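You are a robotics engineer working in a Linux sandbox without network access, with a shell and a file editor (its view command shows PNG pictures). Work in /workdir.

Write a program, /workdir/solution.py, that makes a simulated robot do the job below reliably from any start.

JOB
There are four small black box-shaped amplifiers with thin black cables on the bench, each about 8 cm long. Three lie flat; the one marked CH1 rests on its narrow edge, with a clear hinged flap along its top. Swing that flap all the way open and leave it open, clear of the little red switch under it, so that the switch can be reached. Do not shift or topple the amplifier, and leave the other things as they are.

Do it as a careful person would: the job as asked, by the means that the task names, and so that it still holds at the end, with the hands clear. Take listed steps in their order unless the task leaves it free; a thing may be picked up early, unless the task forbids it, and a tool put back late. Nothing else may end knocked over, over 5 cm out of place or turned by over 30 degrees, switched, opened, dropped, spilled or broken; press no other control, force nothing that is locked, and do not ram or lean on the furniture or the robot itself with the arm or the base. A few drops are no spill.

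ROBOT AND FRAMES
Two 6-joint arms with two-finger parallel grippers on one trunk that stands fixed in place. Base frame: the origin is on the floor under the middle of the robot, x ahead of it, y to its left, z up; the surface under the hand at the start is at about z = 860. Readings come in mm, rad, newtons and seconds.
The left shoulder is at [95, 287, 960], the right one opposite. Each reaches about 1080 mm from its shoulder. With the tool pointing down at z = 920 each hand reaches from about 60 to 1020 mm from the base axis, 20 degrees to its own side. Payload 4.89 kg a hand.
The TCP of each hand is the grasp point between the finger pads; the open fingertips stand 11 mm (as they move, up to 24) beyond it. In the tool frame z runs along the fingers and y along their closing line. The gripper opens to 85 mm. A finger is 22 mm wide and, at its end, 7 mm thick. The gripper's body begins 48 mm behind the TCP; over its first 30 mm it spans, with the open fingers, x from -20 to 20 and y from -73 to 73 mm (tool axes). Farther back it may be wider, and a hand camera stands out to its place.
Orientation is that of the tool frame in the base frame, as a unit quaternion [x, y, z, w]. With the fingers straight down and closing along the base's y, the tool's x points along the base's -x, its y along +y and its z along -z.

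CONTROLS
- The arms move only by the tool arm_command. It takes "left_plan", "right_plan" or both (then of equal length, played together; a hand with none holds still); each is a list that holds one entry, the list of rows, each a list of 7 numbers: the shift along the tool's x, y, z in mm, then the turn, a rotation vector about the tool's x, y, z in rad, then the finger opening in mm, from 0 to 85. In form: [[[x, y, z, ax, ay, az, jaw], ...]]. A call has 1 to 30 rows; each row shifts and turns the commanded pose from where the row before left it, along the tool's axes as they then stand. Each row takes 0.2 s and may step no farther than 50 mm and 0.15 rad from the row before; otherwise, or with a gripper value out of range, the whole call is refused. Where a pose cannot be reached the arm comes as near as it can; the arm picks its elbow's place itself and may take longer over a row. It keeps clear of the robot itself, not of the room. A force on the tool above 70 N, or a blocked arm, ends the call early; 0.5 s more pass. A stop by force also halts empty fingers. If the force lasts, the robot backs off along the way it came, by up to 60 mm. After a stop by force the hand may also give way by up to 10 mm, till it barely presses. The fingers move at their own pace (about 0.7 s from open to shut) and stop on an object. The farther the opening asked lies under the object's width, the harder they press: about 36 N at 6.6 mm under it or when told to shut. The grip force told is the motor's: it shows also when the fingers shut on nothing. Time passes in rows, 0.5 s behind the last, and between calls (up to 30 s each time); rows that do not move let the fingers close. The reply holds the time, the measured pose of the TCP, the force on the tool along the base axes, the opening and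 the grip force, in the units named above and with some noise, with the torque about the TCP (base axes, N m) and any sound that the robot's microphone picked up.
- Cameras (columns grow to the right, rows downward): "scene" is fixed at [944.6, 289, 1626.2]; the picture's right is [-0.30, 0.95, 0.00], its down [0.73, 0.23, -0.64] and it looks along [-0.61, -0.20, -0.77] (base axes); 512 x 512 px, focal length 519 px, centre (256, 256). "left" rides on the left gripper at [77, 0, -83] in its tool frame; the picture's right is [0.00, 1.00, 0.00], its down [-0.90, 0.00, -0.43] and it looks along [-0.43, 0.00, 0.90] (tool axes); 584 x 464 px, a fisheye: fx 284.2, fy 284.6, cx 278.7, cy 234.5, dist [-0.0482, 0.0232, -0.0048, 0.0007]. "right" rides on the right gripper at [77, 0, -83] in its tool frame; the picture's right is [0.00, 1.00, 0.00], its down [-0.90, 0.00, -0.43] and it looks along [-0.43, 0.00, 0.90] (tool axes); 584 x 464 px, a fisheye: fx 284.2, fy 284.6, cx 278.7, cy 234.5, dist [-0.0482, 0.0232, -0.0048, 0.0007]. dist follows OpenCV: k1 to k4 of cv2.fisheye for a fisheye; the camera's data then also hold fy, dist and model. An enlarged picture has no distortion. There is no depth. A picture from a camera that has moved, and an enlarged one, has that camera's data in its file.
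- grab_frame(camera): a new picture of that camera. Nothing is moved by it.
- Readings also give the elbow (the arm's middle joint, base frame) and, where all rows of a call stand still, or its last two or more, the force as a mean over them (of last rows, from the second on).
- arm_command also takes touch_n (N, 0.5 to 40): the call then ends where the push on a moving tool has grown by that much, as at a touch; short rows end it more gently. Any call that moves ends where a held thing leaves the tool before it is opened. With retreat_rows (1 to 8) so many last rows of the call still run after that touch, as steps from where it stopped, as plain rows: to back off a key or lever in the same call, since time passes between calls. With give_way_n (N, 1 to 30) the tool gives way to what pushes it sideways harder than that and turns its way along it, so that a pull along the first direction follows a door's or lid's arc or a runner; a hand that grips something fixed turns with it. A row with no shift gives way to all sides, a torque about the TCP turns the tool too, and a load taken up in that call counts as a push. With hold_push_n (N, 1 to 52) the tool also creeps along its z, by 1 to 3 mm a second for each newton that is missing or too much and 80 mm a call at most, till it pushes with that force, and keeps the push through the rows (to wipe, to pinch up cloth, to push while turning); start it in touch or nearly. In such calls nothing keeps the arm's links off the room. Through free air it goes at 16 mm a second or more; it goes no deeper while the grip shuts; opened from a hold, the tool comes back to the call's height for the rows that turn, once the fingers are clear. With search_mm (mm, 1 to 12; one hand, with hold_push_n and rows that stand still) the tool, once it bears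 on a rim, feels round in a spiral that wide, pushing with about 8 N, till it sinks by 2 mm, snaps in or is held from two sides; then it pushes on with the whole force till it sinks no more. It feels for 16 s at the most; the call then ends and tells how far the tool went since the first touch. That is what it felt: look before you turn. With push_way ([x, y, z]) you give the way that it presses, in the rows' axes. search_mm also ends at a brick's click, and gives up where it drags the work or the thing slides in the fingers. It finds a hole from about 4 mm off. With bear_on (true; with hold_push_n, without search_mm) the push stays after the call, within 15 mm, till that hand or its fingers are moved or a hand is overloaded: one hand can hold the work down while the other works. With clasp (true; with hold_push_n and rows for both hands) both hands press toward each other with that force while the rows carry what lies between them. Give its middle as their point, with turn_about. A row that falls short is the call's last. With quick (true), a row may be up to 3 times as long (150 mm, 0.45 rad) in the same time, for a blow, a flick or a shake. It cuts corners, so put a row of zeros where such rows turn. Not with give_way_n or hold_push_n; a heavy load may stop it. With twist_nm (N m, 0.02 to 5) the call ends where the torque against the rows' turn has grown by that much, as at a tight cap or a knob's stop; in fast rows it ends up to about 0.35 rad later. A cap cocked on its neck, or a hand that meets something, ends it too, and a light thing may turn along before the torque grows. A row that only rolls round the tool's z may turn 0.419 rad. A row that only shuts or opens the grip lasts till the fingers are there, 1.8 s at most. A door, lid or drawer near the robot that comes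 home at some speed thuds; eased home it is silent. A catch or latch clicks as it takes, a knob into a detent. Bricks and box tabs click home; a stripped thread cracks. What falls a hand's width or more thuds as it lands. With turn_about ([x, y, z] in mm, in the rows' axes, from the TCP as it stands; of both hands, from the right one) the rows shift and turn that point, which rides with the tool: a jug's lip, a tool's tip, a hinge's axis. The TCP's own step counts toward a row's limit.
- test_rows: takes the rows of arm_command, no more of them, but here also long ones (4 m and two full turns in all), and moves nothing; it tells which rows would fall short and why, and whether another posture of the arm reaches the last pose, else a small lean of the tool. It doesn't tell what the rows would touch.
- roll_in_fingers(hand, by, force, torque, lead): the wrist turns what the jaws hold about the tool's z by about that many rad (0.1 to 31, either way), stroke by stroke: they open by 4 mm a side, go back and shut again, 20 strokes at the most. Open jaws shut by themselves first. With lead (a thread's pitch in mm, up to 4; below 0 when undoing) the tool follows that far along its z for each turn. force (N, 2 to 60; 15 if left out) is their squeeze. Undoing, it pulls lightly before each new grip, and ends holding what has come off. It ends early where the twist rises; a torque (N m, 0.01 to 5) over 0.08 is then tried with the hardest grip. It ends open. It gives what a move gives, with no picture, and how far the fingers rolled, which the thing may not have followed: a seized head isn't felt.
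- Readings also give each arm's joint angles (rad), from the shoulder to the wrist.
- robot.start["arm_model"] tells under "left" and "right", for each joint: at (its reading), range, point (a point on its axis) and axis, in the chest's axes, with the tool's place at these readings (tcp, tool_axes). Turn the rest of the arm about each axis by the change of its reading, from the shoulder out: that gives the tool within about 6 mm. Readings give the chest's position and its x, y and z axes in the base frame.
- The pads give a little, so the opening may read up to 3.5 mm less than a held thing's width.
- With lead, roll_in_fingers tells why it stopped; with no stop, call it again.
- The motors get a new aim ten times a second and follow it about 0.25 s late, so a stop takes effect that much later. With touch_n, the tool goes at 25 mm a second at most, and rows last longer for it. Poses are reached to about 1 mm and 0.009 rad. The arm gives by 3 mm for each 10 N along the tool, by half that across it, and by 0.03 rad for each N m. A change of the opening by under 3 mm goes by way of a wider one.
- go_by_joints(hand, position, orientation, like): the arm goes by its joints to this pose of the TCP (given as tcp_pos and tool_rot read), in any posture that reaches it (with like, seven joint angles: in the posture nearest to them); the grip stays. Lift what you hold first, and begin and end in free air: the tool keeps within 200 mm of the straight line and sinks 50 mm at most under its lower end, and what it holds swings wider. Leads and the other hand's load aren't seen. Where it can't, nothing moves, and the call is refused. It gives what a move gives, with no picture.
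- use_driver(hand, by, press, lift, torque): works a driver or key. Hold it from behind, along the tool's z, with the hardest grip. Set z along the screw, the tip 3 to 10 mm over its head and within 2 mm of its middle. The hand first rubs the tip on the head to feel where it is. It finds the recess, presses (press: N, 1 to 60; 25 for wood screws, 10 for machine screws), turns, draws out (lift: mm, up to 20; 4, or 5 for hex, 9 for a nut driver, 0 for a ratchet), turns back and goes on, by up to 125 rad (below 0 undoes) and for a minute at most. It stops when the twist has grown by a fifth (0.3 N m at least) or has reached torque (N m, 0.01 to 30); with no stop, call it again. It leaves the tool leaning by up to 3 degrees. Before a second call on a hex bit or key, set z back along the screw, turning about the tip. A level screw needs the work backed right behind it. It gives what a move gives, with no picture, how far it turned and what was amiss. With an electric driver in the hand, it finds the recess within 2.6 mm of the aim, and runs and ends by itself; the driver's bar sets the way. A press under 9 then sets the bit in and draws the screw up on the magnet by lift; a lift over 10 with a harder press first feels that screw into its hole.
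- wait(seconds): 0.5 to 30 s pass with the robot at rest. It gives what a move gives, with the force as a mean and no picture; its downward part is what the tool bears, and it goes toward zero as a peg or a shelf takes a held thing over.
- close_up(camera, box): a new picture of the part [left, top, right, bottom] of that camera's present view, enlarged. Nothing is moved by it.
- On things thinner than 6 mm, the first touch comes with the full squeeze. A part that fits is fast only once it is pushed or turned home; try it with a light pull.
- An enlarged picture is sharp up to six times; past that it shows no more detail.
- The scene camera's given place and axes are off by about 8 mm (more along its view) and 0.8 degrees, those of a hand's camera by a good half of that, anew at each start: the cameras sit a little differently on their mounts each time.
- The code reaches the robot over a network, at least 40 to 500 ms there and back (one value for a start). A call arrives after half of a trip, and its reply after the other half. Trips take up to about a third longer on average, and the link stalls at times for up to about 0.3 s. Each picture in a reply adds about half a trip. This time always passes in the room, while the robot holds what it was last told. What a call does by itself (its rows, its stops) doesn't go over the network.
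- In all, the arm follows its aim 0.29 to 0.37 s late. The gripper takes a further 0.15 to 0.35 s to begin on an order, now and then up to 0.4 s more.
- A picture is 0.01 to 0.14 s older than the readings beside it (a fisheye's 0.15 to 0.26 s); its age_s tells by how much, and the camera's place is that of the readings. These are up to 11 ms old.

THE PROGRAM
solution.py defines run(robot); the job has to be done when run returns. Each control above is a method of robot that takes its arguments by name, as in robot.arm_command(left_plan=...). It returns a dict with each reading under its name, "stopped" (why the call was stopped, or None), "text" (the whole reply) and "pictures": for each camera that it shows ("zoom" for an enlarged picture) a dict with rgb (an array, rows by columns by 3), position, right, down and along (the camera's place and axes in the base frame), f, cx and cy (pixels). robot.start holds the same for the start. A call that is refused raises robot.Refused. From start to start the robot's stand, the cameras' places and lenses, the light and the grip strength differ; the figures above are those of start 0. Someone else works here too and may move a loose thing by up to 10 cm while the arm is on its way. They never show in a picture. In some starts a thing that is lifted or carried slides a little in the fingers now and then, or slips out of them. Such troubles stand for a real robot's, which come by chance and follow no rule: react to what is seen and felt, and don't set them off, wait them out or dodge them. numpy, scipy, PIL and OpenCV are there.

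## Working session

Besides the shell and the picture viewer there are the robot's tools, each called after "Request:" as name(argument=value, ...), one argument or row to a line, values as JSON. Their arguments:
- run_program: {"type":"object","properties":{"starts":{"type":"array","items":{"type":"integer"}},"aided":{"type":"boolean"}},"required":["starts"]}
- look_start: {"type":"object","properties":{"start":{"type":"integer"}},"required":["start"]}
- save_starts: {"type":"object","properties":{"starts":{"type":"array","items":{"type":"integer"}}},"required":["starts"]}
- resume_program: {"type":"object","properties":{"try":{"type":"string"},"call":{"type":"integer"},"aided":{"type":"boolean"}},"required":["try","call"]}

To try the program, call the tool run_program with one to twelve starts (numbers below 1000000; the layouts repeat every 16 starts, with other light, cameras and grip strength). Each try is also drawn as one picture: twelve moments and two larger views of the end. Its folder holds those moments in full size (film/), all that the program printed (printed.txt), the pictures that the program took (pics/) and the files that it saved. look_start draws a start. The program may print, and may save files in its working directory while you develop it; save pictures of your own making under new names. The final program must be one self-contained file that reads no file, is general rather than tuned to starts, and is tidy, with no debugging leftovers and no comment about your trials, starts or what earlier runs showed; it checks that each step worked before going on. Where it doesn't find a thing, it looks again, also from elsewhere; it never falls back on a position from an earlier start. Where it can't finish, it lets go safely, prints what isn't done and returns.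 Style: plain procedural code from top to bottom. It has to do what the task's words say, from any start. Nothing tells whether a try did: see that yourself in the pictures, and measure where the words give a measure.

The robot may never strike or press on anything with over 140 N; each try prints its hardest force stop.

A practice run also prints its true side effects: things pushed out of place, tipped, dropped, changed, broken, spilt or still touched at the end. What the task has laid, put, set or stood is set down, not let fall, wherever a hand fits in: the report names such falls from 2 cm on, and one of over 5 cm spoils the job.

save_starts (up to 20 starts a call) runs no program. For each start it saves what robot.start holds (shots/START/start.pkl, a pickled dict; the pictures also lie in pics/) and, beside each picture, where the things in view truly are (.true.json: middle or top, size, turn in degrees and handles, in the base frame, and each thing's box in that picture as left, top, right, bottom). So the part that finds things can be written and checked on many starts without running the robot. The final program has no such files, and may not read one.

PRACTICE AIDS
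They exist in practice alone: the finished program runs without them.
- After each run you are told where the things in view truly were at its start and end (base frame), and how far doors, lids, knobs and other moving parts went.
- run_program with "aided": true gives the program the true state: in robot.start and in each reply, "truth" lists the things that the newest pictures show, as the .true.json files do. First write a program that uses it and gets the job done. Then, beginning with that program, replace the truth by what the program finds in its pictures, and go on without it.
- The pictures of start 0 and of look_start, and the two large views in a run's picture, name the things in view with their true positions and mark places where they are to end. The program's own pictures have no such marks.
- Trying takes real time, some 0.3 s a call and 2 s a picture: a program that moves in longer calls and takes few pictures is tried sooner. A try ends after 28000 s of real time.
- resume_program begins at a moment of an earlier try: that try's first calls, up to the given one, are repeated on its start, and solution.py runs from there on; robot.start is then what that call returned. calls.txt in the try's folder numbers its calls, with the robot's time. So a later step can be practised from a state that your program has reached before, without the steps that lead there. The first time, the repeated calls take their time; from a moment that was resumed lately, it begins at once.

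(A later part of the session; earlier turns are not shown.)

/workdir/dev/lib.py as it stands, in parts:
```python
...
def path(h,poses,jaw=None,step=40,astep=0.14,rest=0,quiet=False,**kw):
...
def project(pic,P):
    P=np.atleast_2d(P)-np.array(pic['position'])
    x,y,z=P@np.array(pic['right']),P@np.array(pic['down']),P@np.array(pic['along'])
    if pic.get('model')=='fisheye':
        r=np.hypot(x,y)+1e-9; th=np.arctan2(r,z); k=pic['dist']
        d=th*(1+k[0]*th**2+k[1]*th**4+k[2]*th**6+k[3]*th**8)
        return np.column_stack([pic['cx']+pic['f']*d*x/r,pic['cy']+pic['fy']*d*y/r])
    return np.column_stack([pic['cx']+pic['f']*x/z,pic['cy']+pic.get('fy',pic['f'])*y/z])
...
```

Request:
run_program(
  starts=[0,1,2,7,8,14],
  aided=true,
)

```text
start 0: the program ran to its end; ended at 18 s after 29 calls; force stops 0; side effects: none; picture: runs/006_start0/film.png
truly, at the start (base frame, mm): fibre amplifier cover middle [567.0, 66.0, 888.0], turned to -0.0 degrees (shut 0.0, open 110.0); carton lid middle [477.0, -312.0, 972.0], turned to -0.0 degrees (shut 0.0, open 175.0); slot sensor plug middle [705.0, 286.0, 864.0], turned -55.0 degrees; angled pick head middle [626.0, -94.0, 871.0], turned 49.0 degrees; grey cable coil middle [509.0, -98.0, 867.0], turned -10.0 degrees; grey sensor lead middle [570.0, -170.0, 866.0]; angled pick head plunger middle [636.0, -143.0, 873.0], slid to -0.0 (shut 0.0, open 5.0); sprung pick pad middle [628.0, -57.0, 875.0], slid to -0.0 (shut 0.0, open 3.0); black sensor lead middle [729.0, 254.0, 867.0]; grey sensor lead middle [664.0, -102.0, 870.0]; side pick head plunger middle [638.0, -216.0, 872.0], slid to -0.0 (shut 0.0, open 5.0); sprung pick pad middle [685.0, -138.0, 876.0], slid to -0.0 (shut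 0.0, open 3.0); fibre amplifier cover middle [622.0, -13.0, 874.0], turned to 0.0 degrees (shut 0.0, open 110.0); side pick head middle [675.0, -178.0, 871.0], turned -89.0 degrees; parts carton middle [475.0, -312.0, 916.0], turned 91.0 degrees; fibre amplifier middle [631.0, 1.0, 876.0], turned 124.0 degrees
truly, at the end (base frame, mm): fibre amplifier cover middle [567.0, 66.0, 888.0], turned to -0.0 degrees (shut 0.0, open 110.0); black sensor lead middle [603.0, 30.0, 874.0]; fibre amplifier middle [631.0, 1.0, 876.0], turned 124.0 degrees; fibre amplifier cover middle [622.0, -13.0, 874.0], turned to 0.0 degrees (shut 0.0, open 110.0); black cable coil middle [624.0, 14.0, 867.0], turned -97.0 degrees; fibre amplifier cover middle [590.0, 20.0, 865.0], turned to 0.0 degrees (shut 0.0, open 110.0); fibre amplifier middle [577.0, 29.0, 865.0], turned 76.0 degrees; black sensor lead middle [610.0, 76.0, 868.0]; black cable hank middle [659.0, 34.0, 865.0], turned -47.0 degrees; fibre amplifier middle [569.0, 72.0, 872.0], turned 75.0 degrees; black sensor lead middle [577.0, 65.0, 864.0]; cable marker sleeve middle [587.0, 74.0, 863.0], turned 35.0 degrees; sprung pick pad middle [628.0, -57.0, 875.0], slid to -0.0 (shut 0.0, open 3.0); fibre amplifier middle [613.0, 112.0, 867.0], turned 108.0 degrees; fibre amplifier cover middle [629.0, 111.0, 868.0], turned to -0.0 degrees (shut 0.0, open 110.0); grey cable coil middle [666.0, -58.0, 865.0], turned 31.0 degrees
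truly, parts that move: fibre amplifier cover turns from 0 (shut) to 110 (open) degrees: -0 at the start, -0 to -0 on the way, -0 at the end; carton lid turns from 0 (shut) to 175 (open) degrees: -0 at the start, -0 to -0 on the way, -0 at the end; angled pick head plunger slides from 0 (shut) to 5 (open) mm: -0 at the start, -0 to -0 on the way, -0 at the end; sprung pick pad slides from 0 (shut) to 3 (open) mm: -0 at the start, -0 to -0 on the way, -0 at the end; side pick head plunger slides from 0 (shut) to 5 (open) mm: -0 at the start, -0 to -0 on the way, -0 at the end; fibre amplifier cover turns from 0 (shut) to 110 (open) degrees: 0 at the start, 0 to 0 on the way, 0 at the end; fibre amplifier cover turns from 0 (shut) to 110 (open) degrees: 0 at the start, 0 to 0 on the way, 0 at the end; fibre amplifier cover turns from 0 (shut) to 110 (open) degrees: -0 at the start, -0 to -0 on the way, -0 at the end
SHORT right hand would fall short: row 4 (row 4: joint 3 at its end (1 is at the shoulder); short by 8.0 mm and 0.017 rad; no clear posture reaches the last pose from here; it does with the tool turned by [0.175, -0.192, -0.087] rad about the base axes)
SHORT right hand would fall short: row 6, 7, 8, 9, 10, 11 (row 6: joint 6 at its end (1 is at the shoulder); short by 6.0 mm and 0.087 rad; another posture of the arm reaches the last pose)
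[576.0, 99.0, 886.0] [576.0, 99.0, 886.0] [[576.0, 99.0, 886.0], [576.0, 99.0, 886.0], [576.0, 99.0, 886.0], [576.0, 99.0, 886.0], [576.0, 99.0, 886.0]]

start 1: the program ran to its end; ended at 26 s after 29 calls; force stops 0; side effects: none; picture: runs/006_start1/film.png
truly, at the start (base frame, mm): fibre amplifier cover middle [617.0, 16.0, 888.0], turned to -0.0 degrees (shut 0.0, open 110.0); carton lid middle [527.0, -362.0, 972.0], turned to -0.0 degrees (shut 0.0, open 175.0); parts carton middle [525.0, -362.0, 916.0], turned 91.0 degrees; black sensor lead middle [650.0, 113.0, 865.0]; cable marker sleeve middle [665.0, 135.0, 863.0], turned 38.0 degrees; grey cable coil middle [559.0, -148.0, 867.0], turned -10.0 degrees; grey sensor lead middle [620.0, -220.0, 866.0]; black sensor lead middle [618.0, 71.0, 867.0]; black cable coil middle [570.0, 46.0, 870.0], turned 47.0 degrees; black sensor lead middle [710.0, 141.0, 863.0]; grey sensor lead middle [665.0, -332.0, 876.0]; angled pick head middle [676.0, -144.0, 871.0], turned 49.0 degrees; angled pick head plunger middle [686.0, -193.0, 873.0], slid to -0.0 (shut 0.0, open 5.0); fibre amplifier middle [663.0, 62.0, 867.0], turned 108.0 degrees; side pick head plunger middle [688.0, -266.0, 872.0], slid to -0.0 (shut 0.0, open 5.0); fibre amplifier middle [619.0, 22.0, 872.0], turned 75.0 degrees
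truly, at the end (base frame, mm): fibre amplifier cover middle [617.0, 16.0, 888.0], turned to -0.0 degrees (shut 0.0, open 110.0); black sensor lead middle [653.0, -20.0, 874.0]; fibre amplifier middle [681.0, -49.0, 876.0], turned 124.0 degrees; fibre amplifier cover middle [672.0, -63.0, 874.0], turned to 0.0 degrees (shut 0.0, open 110.0); black cable coil middle [674.0, -36.0, 867.0], turned -97.0 degrees; fibre amplifier cover middle [640.0, -30.0, 865.0], turned to 0.0 degrees (shut 0.0, open 110.0); fibre amplifier middle [627.0, -21.0, 865.0], turned 76.0 degrees; black sensor lead middle [660.0, 26.0, 868.0]; black cable hank middle [709.0, -16.0, 865.0], turned -47.0 degrees; fibre amplifier middle [619.0, 22.0, 872.0], turned 75.0 degrees; black sensor lead middle [627.0, 15.0, 864.0]; cable marker sleeve middle [637.0, 24.0, 863.0], turned 35.0 degrees; sprung pick pad middle [678.0, -107.0, 875.0], slid to -0.0 (shut 0.0, open 3.0); fibre amplifier middle [663.0, 62.0, 867.0], turned 108.0 degrees; fibre amplifier cover middle [679.0, 61.0, 868.0], turned to -0.0 degrees (shut 0.0, open 110.0); grey cable coil middle [716.0, -108.0, 865.0], turned 31.0 degrees
truly, parts that move: fibre amplifier cover turns from 0 (shut) to 110 (open) degrees: -0 at the start, -0 to -0 on the way, -0 at the end; carton lid turns from 0 (shut) to 175 (open) degrees: -0 at the start, -0 to -0 on the way, -0 at the end; angled pick head plunger slides from 0 (shut) to 5 (open) mm: -0 at the start, -0 to -0 on the way, -0 at the end; side pick head plunger slides from 0 (shut) to 5 (open) mm: -0 at the start, -0 to -0 on the way, -0 at the end; fibre amplifier cover turns from 0 (shut) to 110 (open) degrees: -0 at the start, -0 to -0 on the way, -0 at the end; sprung pick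 pad slides from 0 (shut) to 3 (open) mm: -0 at the start, -0 to -0 on the way, -0 at the end; fibre amplifier cover turns from 0 (shut) to 110 (open) degrees: 0 at the start, 0 to 0 on the way, 0 at the end; upright head plunger slides from 0 (shut) to 5 (open) mm: -0 at the start, -0 to -0 on the way, -0 at the end
SHORT right hand would fall short: row 7 (row 7: joint 3 at its end (1 is at the shoulder); short by 9.0 mm and 0.017 rad; no clear posture reaches the last pose from here; it does with the tool turned by [0.175, -0.192, -0.087] rad about the base axes)
SHORT right hand would fall short: row 7, 8, 9, 10, 11 (row 7: joint 6 at its end (1 is at the shoulder); short by 9.0 mm and 0.14 rad; another posture of the arm reaches the last pose)
[626.0, 49.0, 886.0] [626.0, 49.0, 886.0] [[626.0, 49.0, 886.0], [626.0, 49.0, 886.0], [626.0, 49.0, 886.0], [626.0, 49.0, 886.0], [626.0, 49.0, 886.0]]

start 2: the program ran to its end; ended at 23 s after 29 calls; force stops 0; side effects: none; picture: runs/006_start2/film.png
truly, at the start (base frame, mm): fibre amplifier cover middle [617.0, -34.0, 888.0], turned to -0.0 degrees (shut 0.0, open 110.0); carton lid middle [527.0, -412.0, 972.0], turned to -0.0 degrees (shut 0.0, open 175.0); grey sensor lead middle [620.0, -270.0, 866.0]; angled pick head plunger middle [686.0, -243.0, 873.0], slid to -0.0 (shut 0.0, open 5.0); side pick head plunger middle [688.0, -316.0, 872.0], slid to -0.0 (shut 0.0, open 5.0); parts carton middle [525.0, -412.0, 916.0], turned 91.0 degrees; angled pick head middle [676.0, -194.0, 871.0], turned 49.0 degrees; grey sensor lead middle [665.0, -382.0, 876.0]; grey cable coil middle [559.0, -198.0, 867.0], turned -10.0 degrees; side pick head middle [725.0, -278.0, 871.0], turned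 -89.0 degrees; sprung pick pad middle [735.0, -238.0, 876.0], slid to -0.0 (shut 0.0, open 3.0); grey sensor lead middle [714.0, -202.0, 870.0]; sprung pick pad middle [678.0, -157.0, 875.0], slid to -0.0 (shut 0.0, open 3.0); grey cable coil middle [674.0, -419.0, 866.0], turned 162.0 degrees; black sensor lead middle [650.0, 63.0, 865.0]; cable marker sleeve middle [665.0, 85.0, 863.0], turned 38.0 degrees
truly, at the end (base frame, mm): fibre amplifier cover middle [617.0, -34.0, 888.0], turned to -0.0 degrees (shut 0.0, open 110.0); black sensor lead middle [653.0, -70.0, 874.0]; fibre amplifier middle [681.0, -99.0, 876.0], turned 124.0 degrees; fibre amplifier cover middle [672.0, -113.0, 874.0], turned to 0.0 degrees (shut 0.0, open 110.0); black cable coil middle [674.0, -86.0, 867.0], turned -97.0 degrees; fibre amplifier cover middle [640.0, -80.0, 865.0], turned to 0.0 degrees (shut 0.0, open 110.0); fibre amplifier middle [627.0, -71.0, 865.0], turned 76.0 degrees; black sensor lead middle [660.0, -24.0, 868.0]; black cable hank middle [709.0, -66.0, 865.0], turned -47.0 degrees; fibre amplifier middle [619.0, -28.0, 872.0], turned 75.0 degrees; black sensor lead middle [627.0, -35.0, 864.0]; cable marker sleeve middle [637.0, -26.0, 863.0], turned 35.0 degrees; sprung pick pad middle [678.0, -157.0, 875.0], slid to -0.0 (shut 0.0, open 3.0); fibre amplifier middle [663.0, 12.0, 867.0], turned 108.0 degrees; fibre amplifier cover middle [679.0, 11.0, 868.0], turned to -0.0 degrees (shut 0.0, open 110.0); grey cable coil middle [716.0, -158.0, 865.0], turned 31.0 degrees
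truly, parts that move: fibre amplifier cover turns from 0 (shut) to 110 (open) degrees: -0 at the start, -0 to -0 on the way, -0 at the end; carton lid turns from 0 (shut) to 175 (open) degrees: -0 at the start, -0 to -0 on the way, -0 at the end; angled pick head plunger slides from 0 (shut) to 5 (open) mm: -0 at the start, -0 to -0 on the way, -0 at the end; side pick head plunger slides from 0 (shut) to 5 (open) mm: -0 at the start, -0 to -0 on the way, -0 at the end; sprung pick pad slides from 0 (shut) to 3 (open) mm: -0 at the start, -0 to -0 on the way, -0 at the end; upright head plunger slides from 0 (shut) to 5 (open) mm: -0 at the start, -0 to -0 on the way, -0 at the end; fibre amplifier cover turns from 0 (shut) to 110 (open) degrees: -0 at the start, -0 to -0 on the way, -0 at the end; fibre amplifier cover turns from 0 (shut) to 110 (open) degrees: 0 at the start, 0 to 0 on the way, 0 at the end
SHORT right hand would fall short: row 8 (row 8: joint 3 at its end (1 is at the shoulder); short by 11.0 mm and 0.017 rad; no clear posture reaches the last pose from here; it does with the tool turned by [0.175, -0.192, -0.087] rad about the base axes)
SHORT right hand would fall short: row 7, 8, 9, 10, 11 (row 7: joint 6 at its end (1 is at the shoulder); short by 4.0 mm and 0.052 rad; another posture of the arm reaches the last pose)
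[626.0, -1.0, 886.0] [626.0, -1.0, 886.0] [[626.0, -1.0, 886.0], [626.0, -1.0, 886.0], [626.0, -1.0, 886.0], [626.0, -1.0, 886.0], [626.0, -1.0, 886.0]]

start 7: the program ran to its end; ended at 22 s after 29 calls; force stops 0; side effects: none; picture: runs/006_start7/film.png
truly, at the start (base frame, mm): fibre amplifier cover middle [617.0, 16.0, 888.0], turned to -0.0 degrees (shut 0.0, open 110.0); carton lid middle [527.0, -362.0, 972.0], turned to -0.0 degrees (shut 0.0, open 175.0); black sensor lead middle [650.0, 113.0, 865.0]; black sensor lead middle [618.0, 71.0, 867.0]; cable marker sleeve middle [665.0, 135.0, 863.0], turned 38.0 degrees; black cable coil middle [570.0, 46.0, 870.0], turned 47.0 degrees; parts carton middle [525.0, -362.0, 916.0], turned 91.0 degrees; fibre amplifier middle [619.0, 22.0, 872.0], turned 75.0 degrees; fibre amplifier middle [663.0, 62.0, 867.0], turned 108.0 degrees; black sensor lead middle [710.0, 141.0, 863.0]; fibre amplifier cover middle [679.0, 61.0, 868.0], turned to -0.0 degrees (shut 0.0, open 110.0); cable marker sleeve middle [637.0, 24.0, 863.0], turned 35.0 degrees; black sensor lead middle [627.0, 15.0, 864.0]; black cable coil middle [709.0, 99.0, 864.0], turned 90.0 degrees; grey cable coil middle [559.0, -148.0, 867.0], turned -10.0 degrees; black sensor lead middle [660.0, 26.0, 868.0]
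truly, at the end (base frame, mm): fibre amplifier cover middle [617.0, 16.0, 888.0], turned to -0.0 degrees (shut 0.0, open 110.0); black sensor lead middle [653.0, -20.0, 874.0]; fibre amplifier middle [681.0, -49.0, 876.0], turned 124.0 degrees; fibre amplifier cover middle [672.0, -63.0, 874.0], turned to 0.0 degrees (shut 0.0, open 110.0); black cable coil middle [674.0, -36.0, 867.0], turned -97.0 degrees; fibre amplifier cover middle [640.0, -30.0, 865.0], turned to 0.0 degrees (shut 0.0, open 110.0); fibre amplifier middle [627.0, -21.0, 865.0], turned 76.0 degrees; black sensor lead middle [660.0, 26.0, 868.0]; black cable hank middle [709.0, -16.0, 865.0], turned -47.0 degrees; fibre amplifier middle [619.0, 22.0, 872.0], turned 75.0 degrees; black sensor lead middle [627.0, 15.0, 864.0]; cable marker sleeve middle [637.0, 24.0, 863.0], turned 35.0 degrees; sprung pick pad middle [678.0, -107.0, 875.0], slid to -0.0 (shut 0.0, open 3.0); fibre amplifier middle [663.0, 62.0, 867.0], turned 108.0 degrees; fibre amplifier cover middle [679.0, 61.0, 868.0], turned to -0.0 degrees (shut 0.0, open 110.0); grey cable coil middle [716.0, -108.0, 865.0], turned 31.0 degrees
truly, parts that move: fibre amplifier cover turns from 0 (shut) to 110 (open) degrees: -0 at the start, -0 to -0 on the way, -0 at the end; carton lid turns from 0 (shut) to 175 (open) degrees: -0 at the start, -0 to -0 on the way, -0 at the end; fibre amplifier cover turns from 0 (shut) to 110 (open) degrees: -0 at the start, -0 to -0 on the way, -0 at the end; angled pick head plunger slides from 0 (shut) to 5 (open) mm: -0 at the start, -0 to -0 on the way, -0 at the end; side pick head plunger slides from 0 (shut) to 5 (open) mm: -0 at the start, -0 to -0 on the way, -0 at the end; sprung pick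 pad slides from 0 (shut) to 3 (open) mm: -0 at the start, -0 to -0 on the way, -0 at the end; fibre amplifier cover turns from 0 (shut) to 110 (open) degrees: 0 at the start, 0 to 0 on the way, 0 at the end; fibre amplifier cover turns from 0 (shut) to 110 (open) degrees: 0 at the start, 0 to 0 on the way, 0 at the end
SHORT right hand would fall short: row 7 (row 7: joint 3 at its end (1 is at the shoulder); short by 10.0 mm and 0.017 rad; no clear posture reaches the last pose from here; it does with the tool turned by [0.175, -0.192, -0.087] rad about the base axes)
SHORT right hand would fall short: row 7, 8, 9, 10, 11 (row 7: joint 6 at its end (1 is at the shoulder); short by 9.0 mm and 0.14 rad; another posture of the arm reaches the last pose)
[626.0, 49.0, 886.0] [626.0, 49.0, 886.0] [[626.0, 49.0, 886.0], [626.0, 49.0, 886.0], [626.0, 49.0, 886.0], [626.0, 49.0, 886.0], [626.0, 49.0, 886.0]]

start 8: the program ran to its end; ended at 23 s after 29 calls; force stops 0; side effects: none; picture: runs/006_start8/film.png
truly, at the start (base frame, mm): fibre amplifier cover middle [617.0, -34.0, 888.0], turned to -0.0 degrees (shut 0.0, open 110.0); carton lid middle [527.0, -412.0, 972.0], turned to -0.0 degrees (shut 0.0, open 175.0); parts carton middle [525.0, -412.0, 916.0], turned 91.0 degrees; grey cable coil middle [559.0, -198.0, 867.0], turned -10.0 degrees; grey sensor lead middle [620.0, -270.0, 866.0]; cable marker sleeve middle [665.0, 85.0, 863.0], turned 38.0 degrees; slot sensor plug middle [755.0, 186.0, 864.0], turned -55.0 degrees; black sensor lead middle [650.0, 63.0, 865.0]; black sensor lead middle [710.0, 91.0, 863.0]; black sensor lead middle [618.0, 21.0, 867.0]; grey sensor lead middle [665.0, -382.0, 876.0]; slot sensor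 hank middle [780.0, 112.0, 869.0], turned 162.0 degrees; black cable coil middle [709.0, 49.0, 864.0], turned 90.0 degrees; angled pick head middle [676.0, -194.0, 871.0], turned 49.0 degrees; angled pick head plunger middle [686.0, -243.0, 873.0], slid to -0.0 (shut 0.0, open 5.0); side pick head plunger middle [688.0, -316.0, 872.0], slid to -0.0 (shut 0.0, open 5.0)
truly, at the end (base frame, mm): fibre amplifier cover middle [617.0, -34.0, 888.0], turned to -0.0 degrees (shut 0.0, open 110.0); black sensor lead middle [653.0, -70.0, 874.0]; fibre amplifier middle [681.0, -99.0, 876.0], turned 124.0 degrees; fibre amplifier cover middle [672.0, -113.0, 874.0], turned to 0.0 degrees (shut 0.0, open 110.0); black cable coil middle [674.0, -86.0, 867.0], turned -97.0 degrees; fibre amplifier cover middle [640.0, -80.0, 865.0], turned to 0.0 degrees (shut 0.0, open 110.0); fibre amplifier middle [627.0, -71.0, 865.0], turned 76.0 degrees; black sensor lead middle [660.0, -24.0, 868.0]; fibre amplifier middle [619.0, -28.0, 872.0], turned 75.0 degrees; black cable hank middle [709.0, -66.0, 865.0], turned -47.0 degrees; black sensor lead middle [627.0, -35.0, 864.0]; cable marker sleeve middle [637.0, -26.0, 863.0], turned 35.0 degrees; sprung pick pad middle [678.0, -157.0, 875.0], slid to -0.0 (shut 0.0, open 3.0); fibre amplifier middle [663.0, 12.0, 867.0], turned 108.0 degrees; fibre amplifier cover middle [679.0, 11.0, 868.0], turned to -0.0 degrees (shut 0.0, open 110.0); grey cable coil middle [716.0, -158.0, 865.0], turned 31.0 degrees
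truly, parts that move: fibre amplifier cover turns from 0 (shut) to 110 (open) degrees: -0 at the start, -0 to -0 on the way, -0 at the end; carton lid turns from 0 (shut) to 175 (open) degrees: -0 at the start, -0 to -0 on the way, -0 at the end; angled pick head plunger slides from 0 (shut) to 5 (open) mm: -0 at the start, -0 to -0 on the way, -0 at the end; side pick head plunger slides from 0 (shut) to 5 (open) mm: -0 at the start, -0 to -0 on the way, -0 at the end; fibre amplifier cover turns from 0 (shut) to 110 (open) degrees: -0 at the start, -0 to -0 on the way, -0 at the end; sprung pick pad slides from 0 (shut) to 3 (open) mm: -0 at the start, -0 to -0 on the way, -0 at the end; fibre amplifier cover turns from 0 (shut) to 110 (open) degrees: 0 at the start, 0 to 0 on the way, 0 at the end; fibre amplifier cover turns from 0 (shut) to 110 (open) degrees: 0 at the start, 0 to 0 on the way, 0 at the end
SHORT right hand would fall short: row 9 (row 9: joint 3 at its end (1 is at the shoulder); short by 10.0 mm and 0.017 rad; no clear posture reaches the last pose from here; it does with the tool turned by [0.175, -0.192, -0.087] rad about the base axes)
SHORT right hand would fall short: row 7, 8, 9, 10, 11 (row 7: joint 6 at its end (1 is at the shoulder); short by 4.0 mm and 0.052 rad; another posture of the arm reaches the last pose)
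[626.0, -1.0, 886.0] [626.0, -1.0, 886.0] [[626.0, -1.0, 886.0], [626.0, -1.0, 886.0], [626.0, -1.0, 886.0], [626.0, -1.0, 886.0], [626.0, -1.0, 886.0]]

start 14: the program ran to its end; ended at 31 s after 29 calls; force stops 0; side effects: none; picture: runs/006_start14/film.png
truly, at the start (base frame, mm): fibre amplifier cover middle [617.0, -33.0, 888.0], turned to -0.0 degrees (shut 0.0, open 110.0); carton lid middle [527.0, -412.0, 972.0], turned to -0.0 degrees (shut 0.0, open 175.0); parts carton middle [526.0, -412.0, 916.0], turned 91.0 degrees; grey sensor lead middle [665.0, -381.0, 876.0]; grey cable coil middle [674.0, -419.0, 866.0], turned 162.0 degrees; side pick head plunger middle [688.0, -316.0, 872.0], slid to -0.0 (shut 0.0, open 5.0); upright head plunger middle [722.0, -424.0, 877.0], slid to -0.0 (shut 0.0, open 5.0); grey sensor lead middle [621.0, -270.0, 866.0]; grey sensor lead middle [705.0, -475.0, 863.0]; upright pick head middle [760.0, -402.0, 873.0], turned -93.0 degrees; side pick head middle [725.0, -278.0, 871.0], turned -89.0 degrees; angled pick head plunger middle [686.0, -242.0, 873.0], slid to -0.0 (shut 0.0, open 5.0); sprung pick pad middle [777.0, -375.0, 877.0], slid to -0.0 (shut 0.0, open 3.0); black cable coil middle [570.0, -4.0, 870.0], turned 47.0 degrees; sprung pick pad middle [735.0, -238.0, 876.0], slid to -0.0 (shut 0.0, open 3.0); angled pick head middle [676.0, -194.0, 871.0], turned 49.0 degrees
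truly, at the end (base frame, mm): fibre amplifier cover middle [617.0, -33.0, 888.0], turned to -0.0 degrees (shut 0.0, open 110.0); black sensor lead middle [653.0, -70.0, 874.0]; fibre amplifier middle [682.0, -99.0, 876.0], turned 124.0 degrees; fibre amplifier cover middle [672.0, -112.0, 874.0], turned to 0.0 degrees (shut 0.0, open 110.0); black cable coil middle [674.0, -86.0, 867.0], turned -97.0 degrees; fibre amplifier cover middle [641.0, -80.0, 865.0], turned to 0.0 degrees (shut 0.0, open 110.0); fibre amplifier middle [627.0, -71.0, 865.0], turned 76.0 degrees; black sensor lead middle [660.0, -24.0, 868.0]; black cable hank middle [709.0, -65.0, 865.0], turned -47.0 degrees; fibre amplifier middle [619.0, -27.0, 872.0], turned 75.0 degrees; black sensor lead middle [627.0, -35.0, 864.0]; cable marker sleeve middle [637.0, -26.0, 863.0], turned 35.0 degrees; sprung pick pad middle [678.0, -157.0, 875.0], slid to -0.0 (shut 0.0, open 3.0); fibre amplifier middle [663.0, 13.0, 867.0], turned 108.0 degrees; fibre amplifier cover middle [679.0, 12.0, 868.0], turned to -0.0 degrees (shut 0.0, open 110.0); grey cable coil middle [716.0, -157.0, 865.0], turned 31.0 degrees
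truly, parts that move: fibre amplifier cover turns from 0 (shut) to 110 (open) degrees: -0 at the start, -0 to -0 on the way, -0 at the end; carton lid turns from 0 (shut) to 175 (open) degrees: -0 at the start, -0 to -0 on the way, -0 at the end; side pick head plunger slides from 0 (shut) to 5 (open) mm: -0 at the start, -0 to -0 on the way, -0 at the end; upright head plunger slides from 0 (shut) to 5 (open) mm: -0 at the start, -0 to -0 on the way, -0 at the end; angled pick head plunger slides from 0 (shut) to 5 (open) mm: -0 at the start, -0 to -0 on the way, -0 at the end; sprung pick pad slides from 0 (shut) to 3 (open) mm: -0 at the start, -0 to -0 on the way, -0 at the end; fibre amplifier cover turns from 0 (shut) to 110 (open) degrees: -0 at the start, -0 to -0 on the way, -0 at the end; fibre amplifier cover turns from 0 (shut) to 110 (open) degrees: 0 at the start, 0 to 0 on the way, 0 at the end
SHORT right hand would fall short: row 10 (row 10: joint 3 at its end (1 is at the shoulder); short by 15.0 mm and 0.017 rad; no clear posture reaches the last pose from here; it does with the tool turned by [0.175, -0.192, -0.087] rad about the base axes)
SHORT right hand would fall short: row 7, 8, 9, 10, 11 (row 7: joint 6 at its end (1 is at the shoulder); short by 4.0 mm and 0.07 rad; another posture of the arm reaches the last pose)
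[626.0, 0.0, 886.0] [626.0, 0.0, 886.0] [[626.0, 0.0, 886.0], [626.0, 0.0, 886.0], [626.0, 0.0, 886.0], [626.0, 0.0, 886.0], [626.0, 0.0, 886.0]]
```

```bash
cd /workdir; for d in $(ls -d runs/* | tail -6); do echo $d; cat $d/printed.txt; done
```

```text
runs/006_start0
SHORT right hand would fall short: row 4 (row 4: joint 3 at its end (1 is at the shoulder); short by 8.0 mm and 0.017 rad; no clear posture reaches the last pose from here; it does with the tool turned by [0.175, -0.192, -0.087] rad about the base axes)
SHORT right hand would fall short: row 6, 7, 8, 9, 10, 11 (row 6: joint 6 at its end (1 is at the shoulder); short by 6.0 mm and 0.087 rad; another posture of the arm reaches the last pose)
[576.0, 99.0, 886.0] [576.0, 99.0, 886.0] [[576.0, 99.0, 886.0], [576.0, 99.0, 886.0], [576.0, 99.0, 886.0], [576.0, 99.0, 886.0], [576.0, 99.0, 886.0]]
runs/006_start1
SHORT right hand would fall short: row 7 (row 7: joint 3 at its end (1 is at the shoulder); short by 9.0 mm and 0.017 rad; no clear posture reaches the last pose from here; it does with the tool turned by [0.175, -0.192, -0.087] rad about the base axes)
SHORT right hand would fall short: row 7, 8, 9, 10, 11 (row 7: joint 6 at its end (1 is at the shoulder); short by 9.0 mm and 0.14 rad; another posture of the arm reaches the last pose)
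[626.0, 49.0, 886.0] [626.0, 49.0, 886.0] [[626.0, 49.0, 886.0], [626.0, 49.0, 886.0], [626.0, 49.0, 886.0], [626.0, 49.0, 886.0], [626.0, 49.0, 886.0]]
runs/006_start14
SHORT right hand would fall short: row 10 (row 10: joint 3 at its end (1 is at the shoulder); short by 15.0 mm and 0.017 rad; no clear posture reaches the last pose from here; it does with the tool turned by [0.175, -0.192, -0.087] rad about the base axes)
SHORT right hand would fall short: row 7, 8, 9, 10, 11 (row 7: joint 6 at its end (1 is at the shoulder); short by 4.0 mm and 0.07 rad; another posture of the arm reaches the last pose)
[626.0, 0.0, 886.0] [626.0, 0.0, 886.0] [[626.0, 0.0, 886.0], [626.0, 0.0, 886.0], [626.0, 0.0, 886.0], [626.0, 0.0, 886.0], [626.0, 0.0, 886.0]]
runs/006_start2
SHORT right hand would fall short: row 8 (row 8: joint 3 at its end (1 is at the shoulder); short by 11.0 mm and 0.017 rad; no clear posture reaches the last pose from here; it does with the tool turned by [0.175, -0.192, -0.087] rad about the base axes)
SHORT right hand would fall short: row 7, 8, 9, 10, 11 (row 7: joint 6 at its end (1 is at the shoulder); short by 4.0 mm and 0.052 rad; another posture of the arm reaches the last pose)
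[626.0, -1.0, 886.0] [626.0, -1.0, 886.0] [[626.0, -1.0, 886.0], [626.0, -1.0, 886.0], [626.0, -1.0, 886.0], [626.0, -1.0, 886.0], [626.0, -1.0, 886.0]]
runs/006_start7
SHORT right hand would fall short: row 7 (row 7: joint 3 at its end (1 is at the shoulder); short by 10.0 mm and 0.017 rad; no clear posture reaches the last pose from here; it does with the tool turned by [0.175, -0.192, -0.087] rad about the base axes)
SHORT right hand would fall short: row 7, 8, 9, 10, 11 (row 7: joint 6 at its end (1 is at the shoulder); short by 9.0 mm and 0.14 rad; another posture of the arm reaches the last pose)
[626.0, 49.0, 886.0] [626.0, 49.0, 886.0] [[626.0, 49.0, 886.0], [626.0, 49.0, 886.0], [626.0, 49.0, 886.0], [626.0, 49.0, 886.0], [626.0, 49.0, 886.0]]
runs/006_start8
SHORT right hand would fall short: row 9 (row 9: joint 3 at its end (1 is at the shoulder); short by 10.0 mm and 0.017 rad; no clear posture reaches the last pose from here; it does with the tool turned by [0.175, -0.192, -0.087] rad about the base axes)
SHORT right hand would fall short: row 7, 8, 9, 10, 11 (row 7: joint 6 at its end (1 is at the shoulder); short by 4.0 mm and 0.052 rad; another posture of the arm reaches the last pose)
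[626.0, -1.0, 886.0] [626.0, -1.0, 886.0] [[626.0, -1.0, 886.0], [626.0, -1.0, 886.0], [626.0, -1.0, 886.0], [626.0, -1.0, 886.0], [626.0, -1.0, 886.0]]
```

```bash
cd /workdir; python3 - <<'EOF'
import pickle,cv2,numpy as np,sys
sys.path.insert(0,'dev')
from lib import *
rows=[]
for s in (0,1,2,7,8,14):
    D=pickle.load(open(f'runs/006_start{s}/data.pkl','rb'))
    c=np.array(D['t1']['centre'])
    best=min(D['over'],key=lambda p:np.abs(project(p,c)[0]-292).max())
    x,y=project(best,c)[0].astype(int)
    im=cv2.copyMakeBorder(best['rgb'],150,150,150,150,0)[y:y+300,x:x+300]
    rows.append(np.hstack([im]+[cv2.resize(p['rgb'],(300,300),interpolation=cv2.INTER_AREA) for p in D['close']]))
    if s==0:
        for p in D['over']: print(p['f'],p['cx'],p['cy'],p['along'],p['rgb'].shape)
cv2.imwrite('pics/m.png',np.vstack(rows)[:,:,::-1])
EOF
```

```text
579.7 705.4 704.1 [ 4.294e-01  2.000e-04 -9.031e-01] (584, 584, 3)
811.1 294.5 750.1 [ 4.294e-01  2.000e-04 -9.031e-01] (584, 584, 3)
584.4 -119.2 705.6 [ 4.294e-01  2.000e-04 -9.031e-01] (584, 584, 3)
809.0 750.8 293.7 [ 4.294e-01  2.000e-04 -9.031e-01] (584, 584, 3)
1078.9 294.6 293.9 [ 4.294e-01  2.000e-04 -9.031e-01] (584, 584, 3)
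814.3 -164.1 293.9 [ 4.294e-01  2.000e-04 -9.031e-01] (584, 584, 3)
650.9 718.5 -42.9 [ 4.294e-01  2.000e-04 -9.031e-01] (584, 584, 3)
917.8 294.8 -86.1 [ 4.294e-01  2.000e-04 -9.031e-01] (584, 584, 3)
656.4 -132.6 -44.5 [ 4.294e-01  2.000e-04 -9.031e-01] (584, 584, 3)
```

View /workdir/pics/m.png

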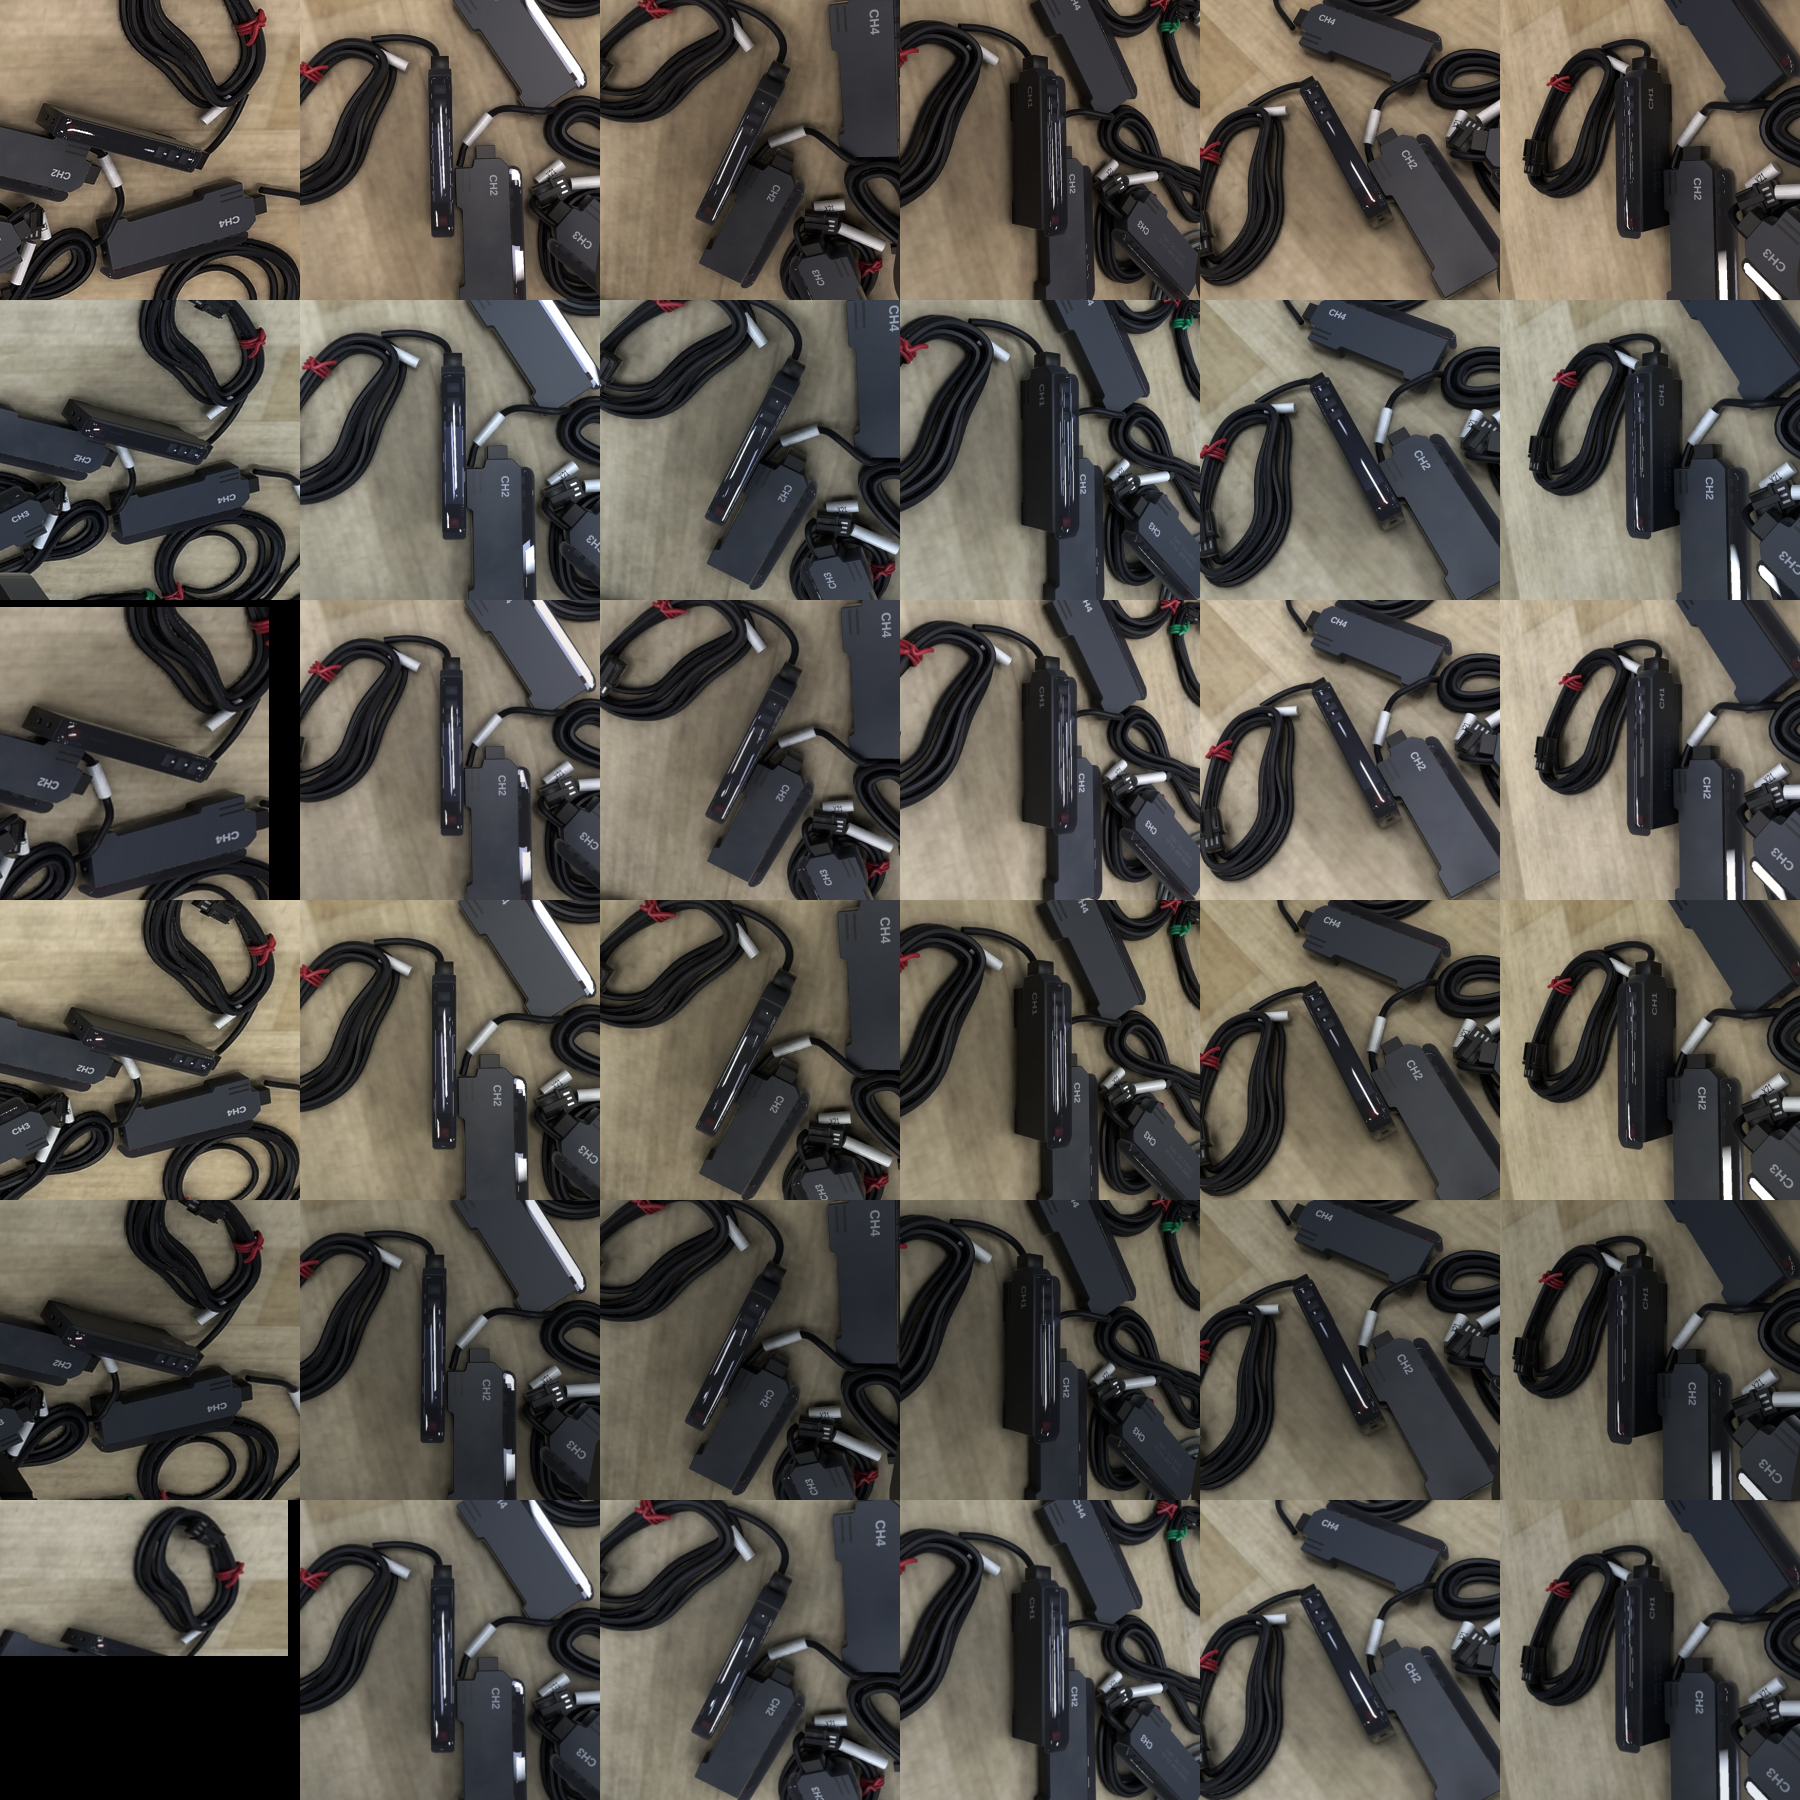

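```bash
cd /workdir; cat > dev/cal.py <<'EOF'
import numpy as np, cv2, pickle, sys, time, itertools
from scipy.spatial.transform import Rotation as Rot
from scipy.optimize import least_squares
def camera(pic,mount):
    A=np.column_stack([pic['right'],pic['down'],pic['along']])
    return np.asarray(pic['position'])+A@mount[:3], A@Rot.from_rotvec(mount[3:6]).as_matrix()
def project(pic,mount,P):
    c,A=camera(pic,mount); q=(P-c)@A
    f=pic['f']*(1+(mount[6] if len(mount)>6 else 0))
    return q[...,:2]/q[...,2:]*f+[pic['cx']-0.5,pic['cy']-0.5]
def rays(pic,mount,px):
    c,A=camera(pic,mount)
    f=pic['f']*(1+(mount[6] if len(mount)>6 else 0))
    d=np.column_stack([(px-[pic['cx']-0.5,pic['cy']-0.5])/f,np.ones(len(px))])@A.T
    return c,d/np.linalg.norm(d,axis=1,keepdims=True)
def rectify(pic,mount,o,ex,ey,nx,ny,img=None):
    gx,gy=np.meshgrid(np.arange(nx),np.arange(ny))
    m=project(pic,mount,o+gx[...,None]*ex+gy[...,None]*ey).astype(np.float32)
    return cv2.remap(pic['rgb'] if img is None else img,m[...,0],m[...,1],cv2.INTER_LINEAR),m
def calibrate(pics,centre,verbose=False,nf=6):
    mount=np.zeros(nf); s=0.25; N=720
    o=centre-np.array([N*s/2,N*s/2,0]); sift=cv2.SIFT_create(contrastThreshold=0.015)
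    F=[]
    for p in pics:
        g=np.log(cv2.cvtColor(p['rgb'],cv2.COLOR_RGB2GRAY).astype(np.float32)+15)
        g=np.clip((g-np.median(g))*70+140,1,255).astype(np.uint8)
        im,m=rectify(p,mount,o,np.array([s,0,0]),np.array([0,s,0]),N,N,g)
        mask=cv2.erode((im>0).astype(np.uint8),np.ones((21,21)))
        k,d=sift.detectAndCompute(im,mask)
        xy=np.array([x.pt for x in k]); P=o+np.column_stack([xy*s,np.zeros(len(xy))])
        F.append((xy*s,project(p,mount,P),d))
    M=[]
    for i,j in itertools.combinations(range(len(pics)),2):
        near=(np.linalg.norm(F[i][0][:,None]-F[j][0][None],axis=2)<25).astype(np.uint8)
        mm=cv2.BFMatcher().knnMatch(F[i][2],F[j][2],2,mask=near)
        g=[(m[0].queryIdx,m[0].trainIdx) for m in mm if len(m)==2 and m[0].distance<0.7*m[1].distance]
        if len(g): g=np.array(g); M.append((i,j,F[i][1][g[:,0]],F[j][1][g[:,1]]))
    def gaps(x):
        r=[]
        for i,j,a,b in M:
            c1,d1=rays(pics[i],x,a); c2,d2=rays(pics[j],x,b)
            n=np.cross(d1,d2); r.append(n@(c2-c1)/np.linalg.norm(n,axis=1))
        return np.concatenate(r)
    sig=np.array([4,4,4,.008,.008,.008,.01])[:nf]
    for sc in (1.0,0.3,0.12):
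        res=least_squares(lambda x:np.r_[gaps(x),x/sig*0.1],mount,loss='cauchy',f_scale=sc,x_scale=sig); mount=res.x
    r=gaps(mount)
    if verbose:
        C=np.linalg.inv(res.jac.T@res.jac)*0.1**2
        print([len(f[0]) for f in F],[len(m[2]) for m in M],'inl',(abs(r)<0.3).sum(),'med',np.round(np.median(abs(r)),3),'\n   ',np.round(mount[:3],2),np.round(mount[3:]*1000,1),'sd',np.round(np.sqrt(np.diag(C))*np.array([1,1,1,1e3,1e3,1e3,1e3])[:nf],2))
    return mount
if __name__=='__main__':
    for s in (0,1,2,7,8,14):
        D=pickle.load(open(f'runs/006_start{s}/data.pkl','rb'))
        c=np.array(D['t1']['centre']); c[2]=866
        t=time.time(); calibrate(D['close'],c,True); calibrate(D['close'],c,True,7); print(time.time()-t)
EOF
python3 dev/cal.py
```

```text
[825, 976, 1214, 918, 1115] [92, 96, 69, 81, 96, 74, 70, 92, 70, 64] inl 657 med 0.127 
    [  2.52   0.88 201.95] [ -882.2     4.5 -1727.7] sd [ 0.08  0.07  0.12  7.17  9.42 22.54]
[825, 976, 1214, 918, 1115] [92, 96, 69, 81, 96, 74, 70, 92, 70, 64] inl 716 med 0.095 
    [ 11.19   4.38 212.63] [ -696.6   347.9 -1267.3  6515.5] sd [3.78000e+00 1.65000e+00 4.61000e+00 2.08200e+01 2.93800e+01 7.40100e+01
 2.79436e+03]
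8.068338394165039
[821, 991, 1247, 900, 1069] [82, 84, 76, 68, 95, 68, 81, 45, 85, 48] inl 581 med 0.132 
    [  1.     1.24 200.23] [ 194.5 1749.  -799.6] sd [ 0.06  0.06  0.03 26.48 13.57 17.7 ]
[821, 991, 1247, 900, 1069] [82, 84, 76, 68, 95, 68, 81, 45, 85, 48] inl 476 med 0.101 
    [ -1.52   2.4  198.69] [ 1.08990e+03  6.72000e+02 -2.00000e-01  3.07478e+04] sd [1.70000e+00 2.75000e+00 9.60000e-01 6.70000e+00 1.06100e+01 8.01000e+00
 2.08198e+04]
7.888918161392212
[841, 1029, 1120, 914, 1065] [88, 71, 88, 58, 106, 99, 74, 78, 66, 67] inl 449 med 0.238 
    [ -4.07   0.69 194.71] [ -457.3   564.  -1461. ] sd [ 0.13  0.03  0.16 12.92  7.94 24.71]
[841, 1029, 1120, 914, 1065] [88, 71, 88, 58, 106, 99, 74, 78, 66, 67] inl 449 med 0.224 
    [-1.3300e+00  4.0000e-02  1.9841e+02] [ -601.8   547.  -1708.2  -540.8] sd [ 0.08  0.02  0.08 13.07 10.99 18.16 17.2 ]
6.730720043182373
[873, 968, 1245, 883, 1147] [102, 80, 77, 72, 99, 79, 58, 75, 91, 64] inl 563 med 0.186 
    [-1.7000e-01 -1.0700e+00  2.0107e+02] [ 975.  1048.3 -955.2] sd [3.000e-02 7.000e-02 2.000e-02 1.726e+01 3.122e+01 2.100e+01]
[873, 968, 1245, 883, 1147] [102, 80, 77, 72, 99, 79, 58, 75, 91, 64] inl 577 med 0.085 
    [ -0.41  -2.95 200.53] [  1420.8    191.8      0.  110680.1] sd [6.1000000e-01 4.5100000e+00 6.3000000e-01 7.0000000e+00 1.0560000e+01
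 8.0000000e+00 1.7989906e+05]
6.681312561035156
[907, 1048, 1300, 887, 1174] [80, 85, 77, 76, 73, 80, 70, 78, 97, 52] inl 743 med 0.105 
    [-2.0000e-02 -6.2000e-01  1.9969e+02] [580.9 278.5   1. ] sd [0.03 0.06 0.08 8.34 9.26 8.07]
[907, 1048, 1300, 887, 1174] [80, 85, 77, 76, 73, 80, 70, 78, 97, 52] inl 743 med 0.105 
    [-2.0000e-02 -6.1000e-01  1.9969e+02] [582.3 278.7   1.    6.4] sd [ 0.03  0.06  0.09  8.78  9.27  8.07 14.86]
6.545541048049927
[884, 1018, 1073, 882, 1066] [93, 72, 68, 88, 79, 77, 72, 77, 66, 53] inl 390 med 0.25 
    [  0.83   0.51 201.63] [  697.3 -1510.    415.8] sd [ 0.04  0.03  0.04 25.72 14.5  22.93]
[884, 1018, 1073, 882, 1066] [93, 72, 68, 88, 79, 77, 72, 77, 66, 53] inl 374 med 0.036 
    [ 1.3000e-01 -3.2000e-01  2.0135e+02] [  1338.7  -1457.5     -0.  611439.1] sd [2.8600000e+00 2.6300000e+00 1.6800000e+00 1.2300000e+01 1.4740000e+01
 8.0000000e+00 5.6132582e+05]
14.789236068725586
```

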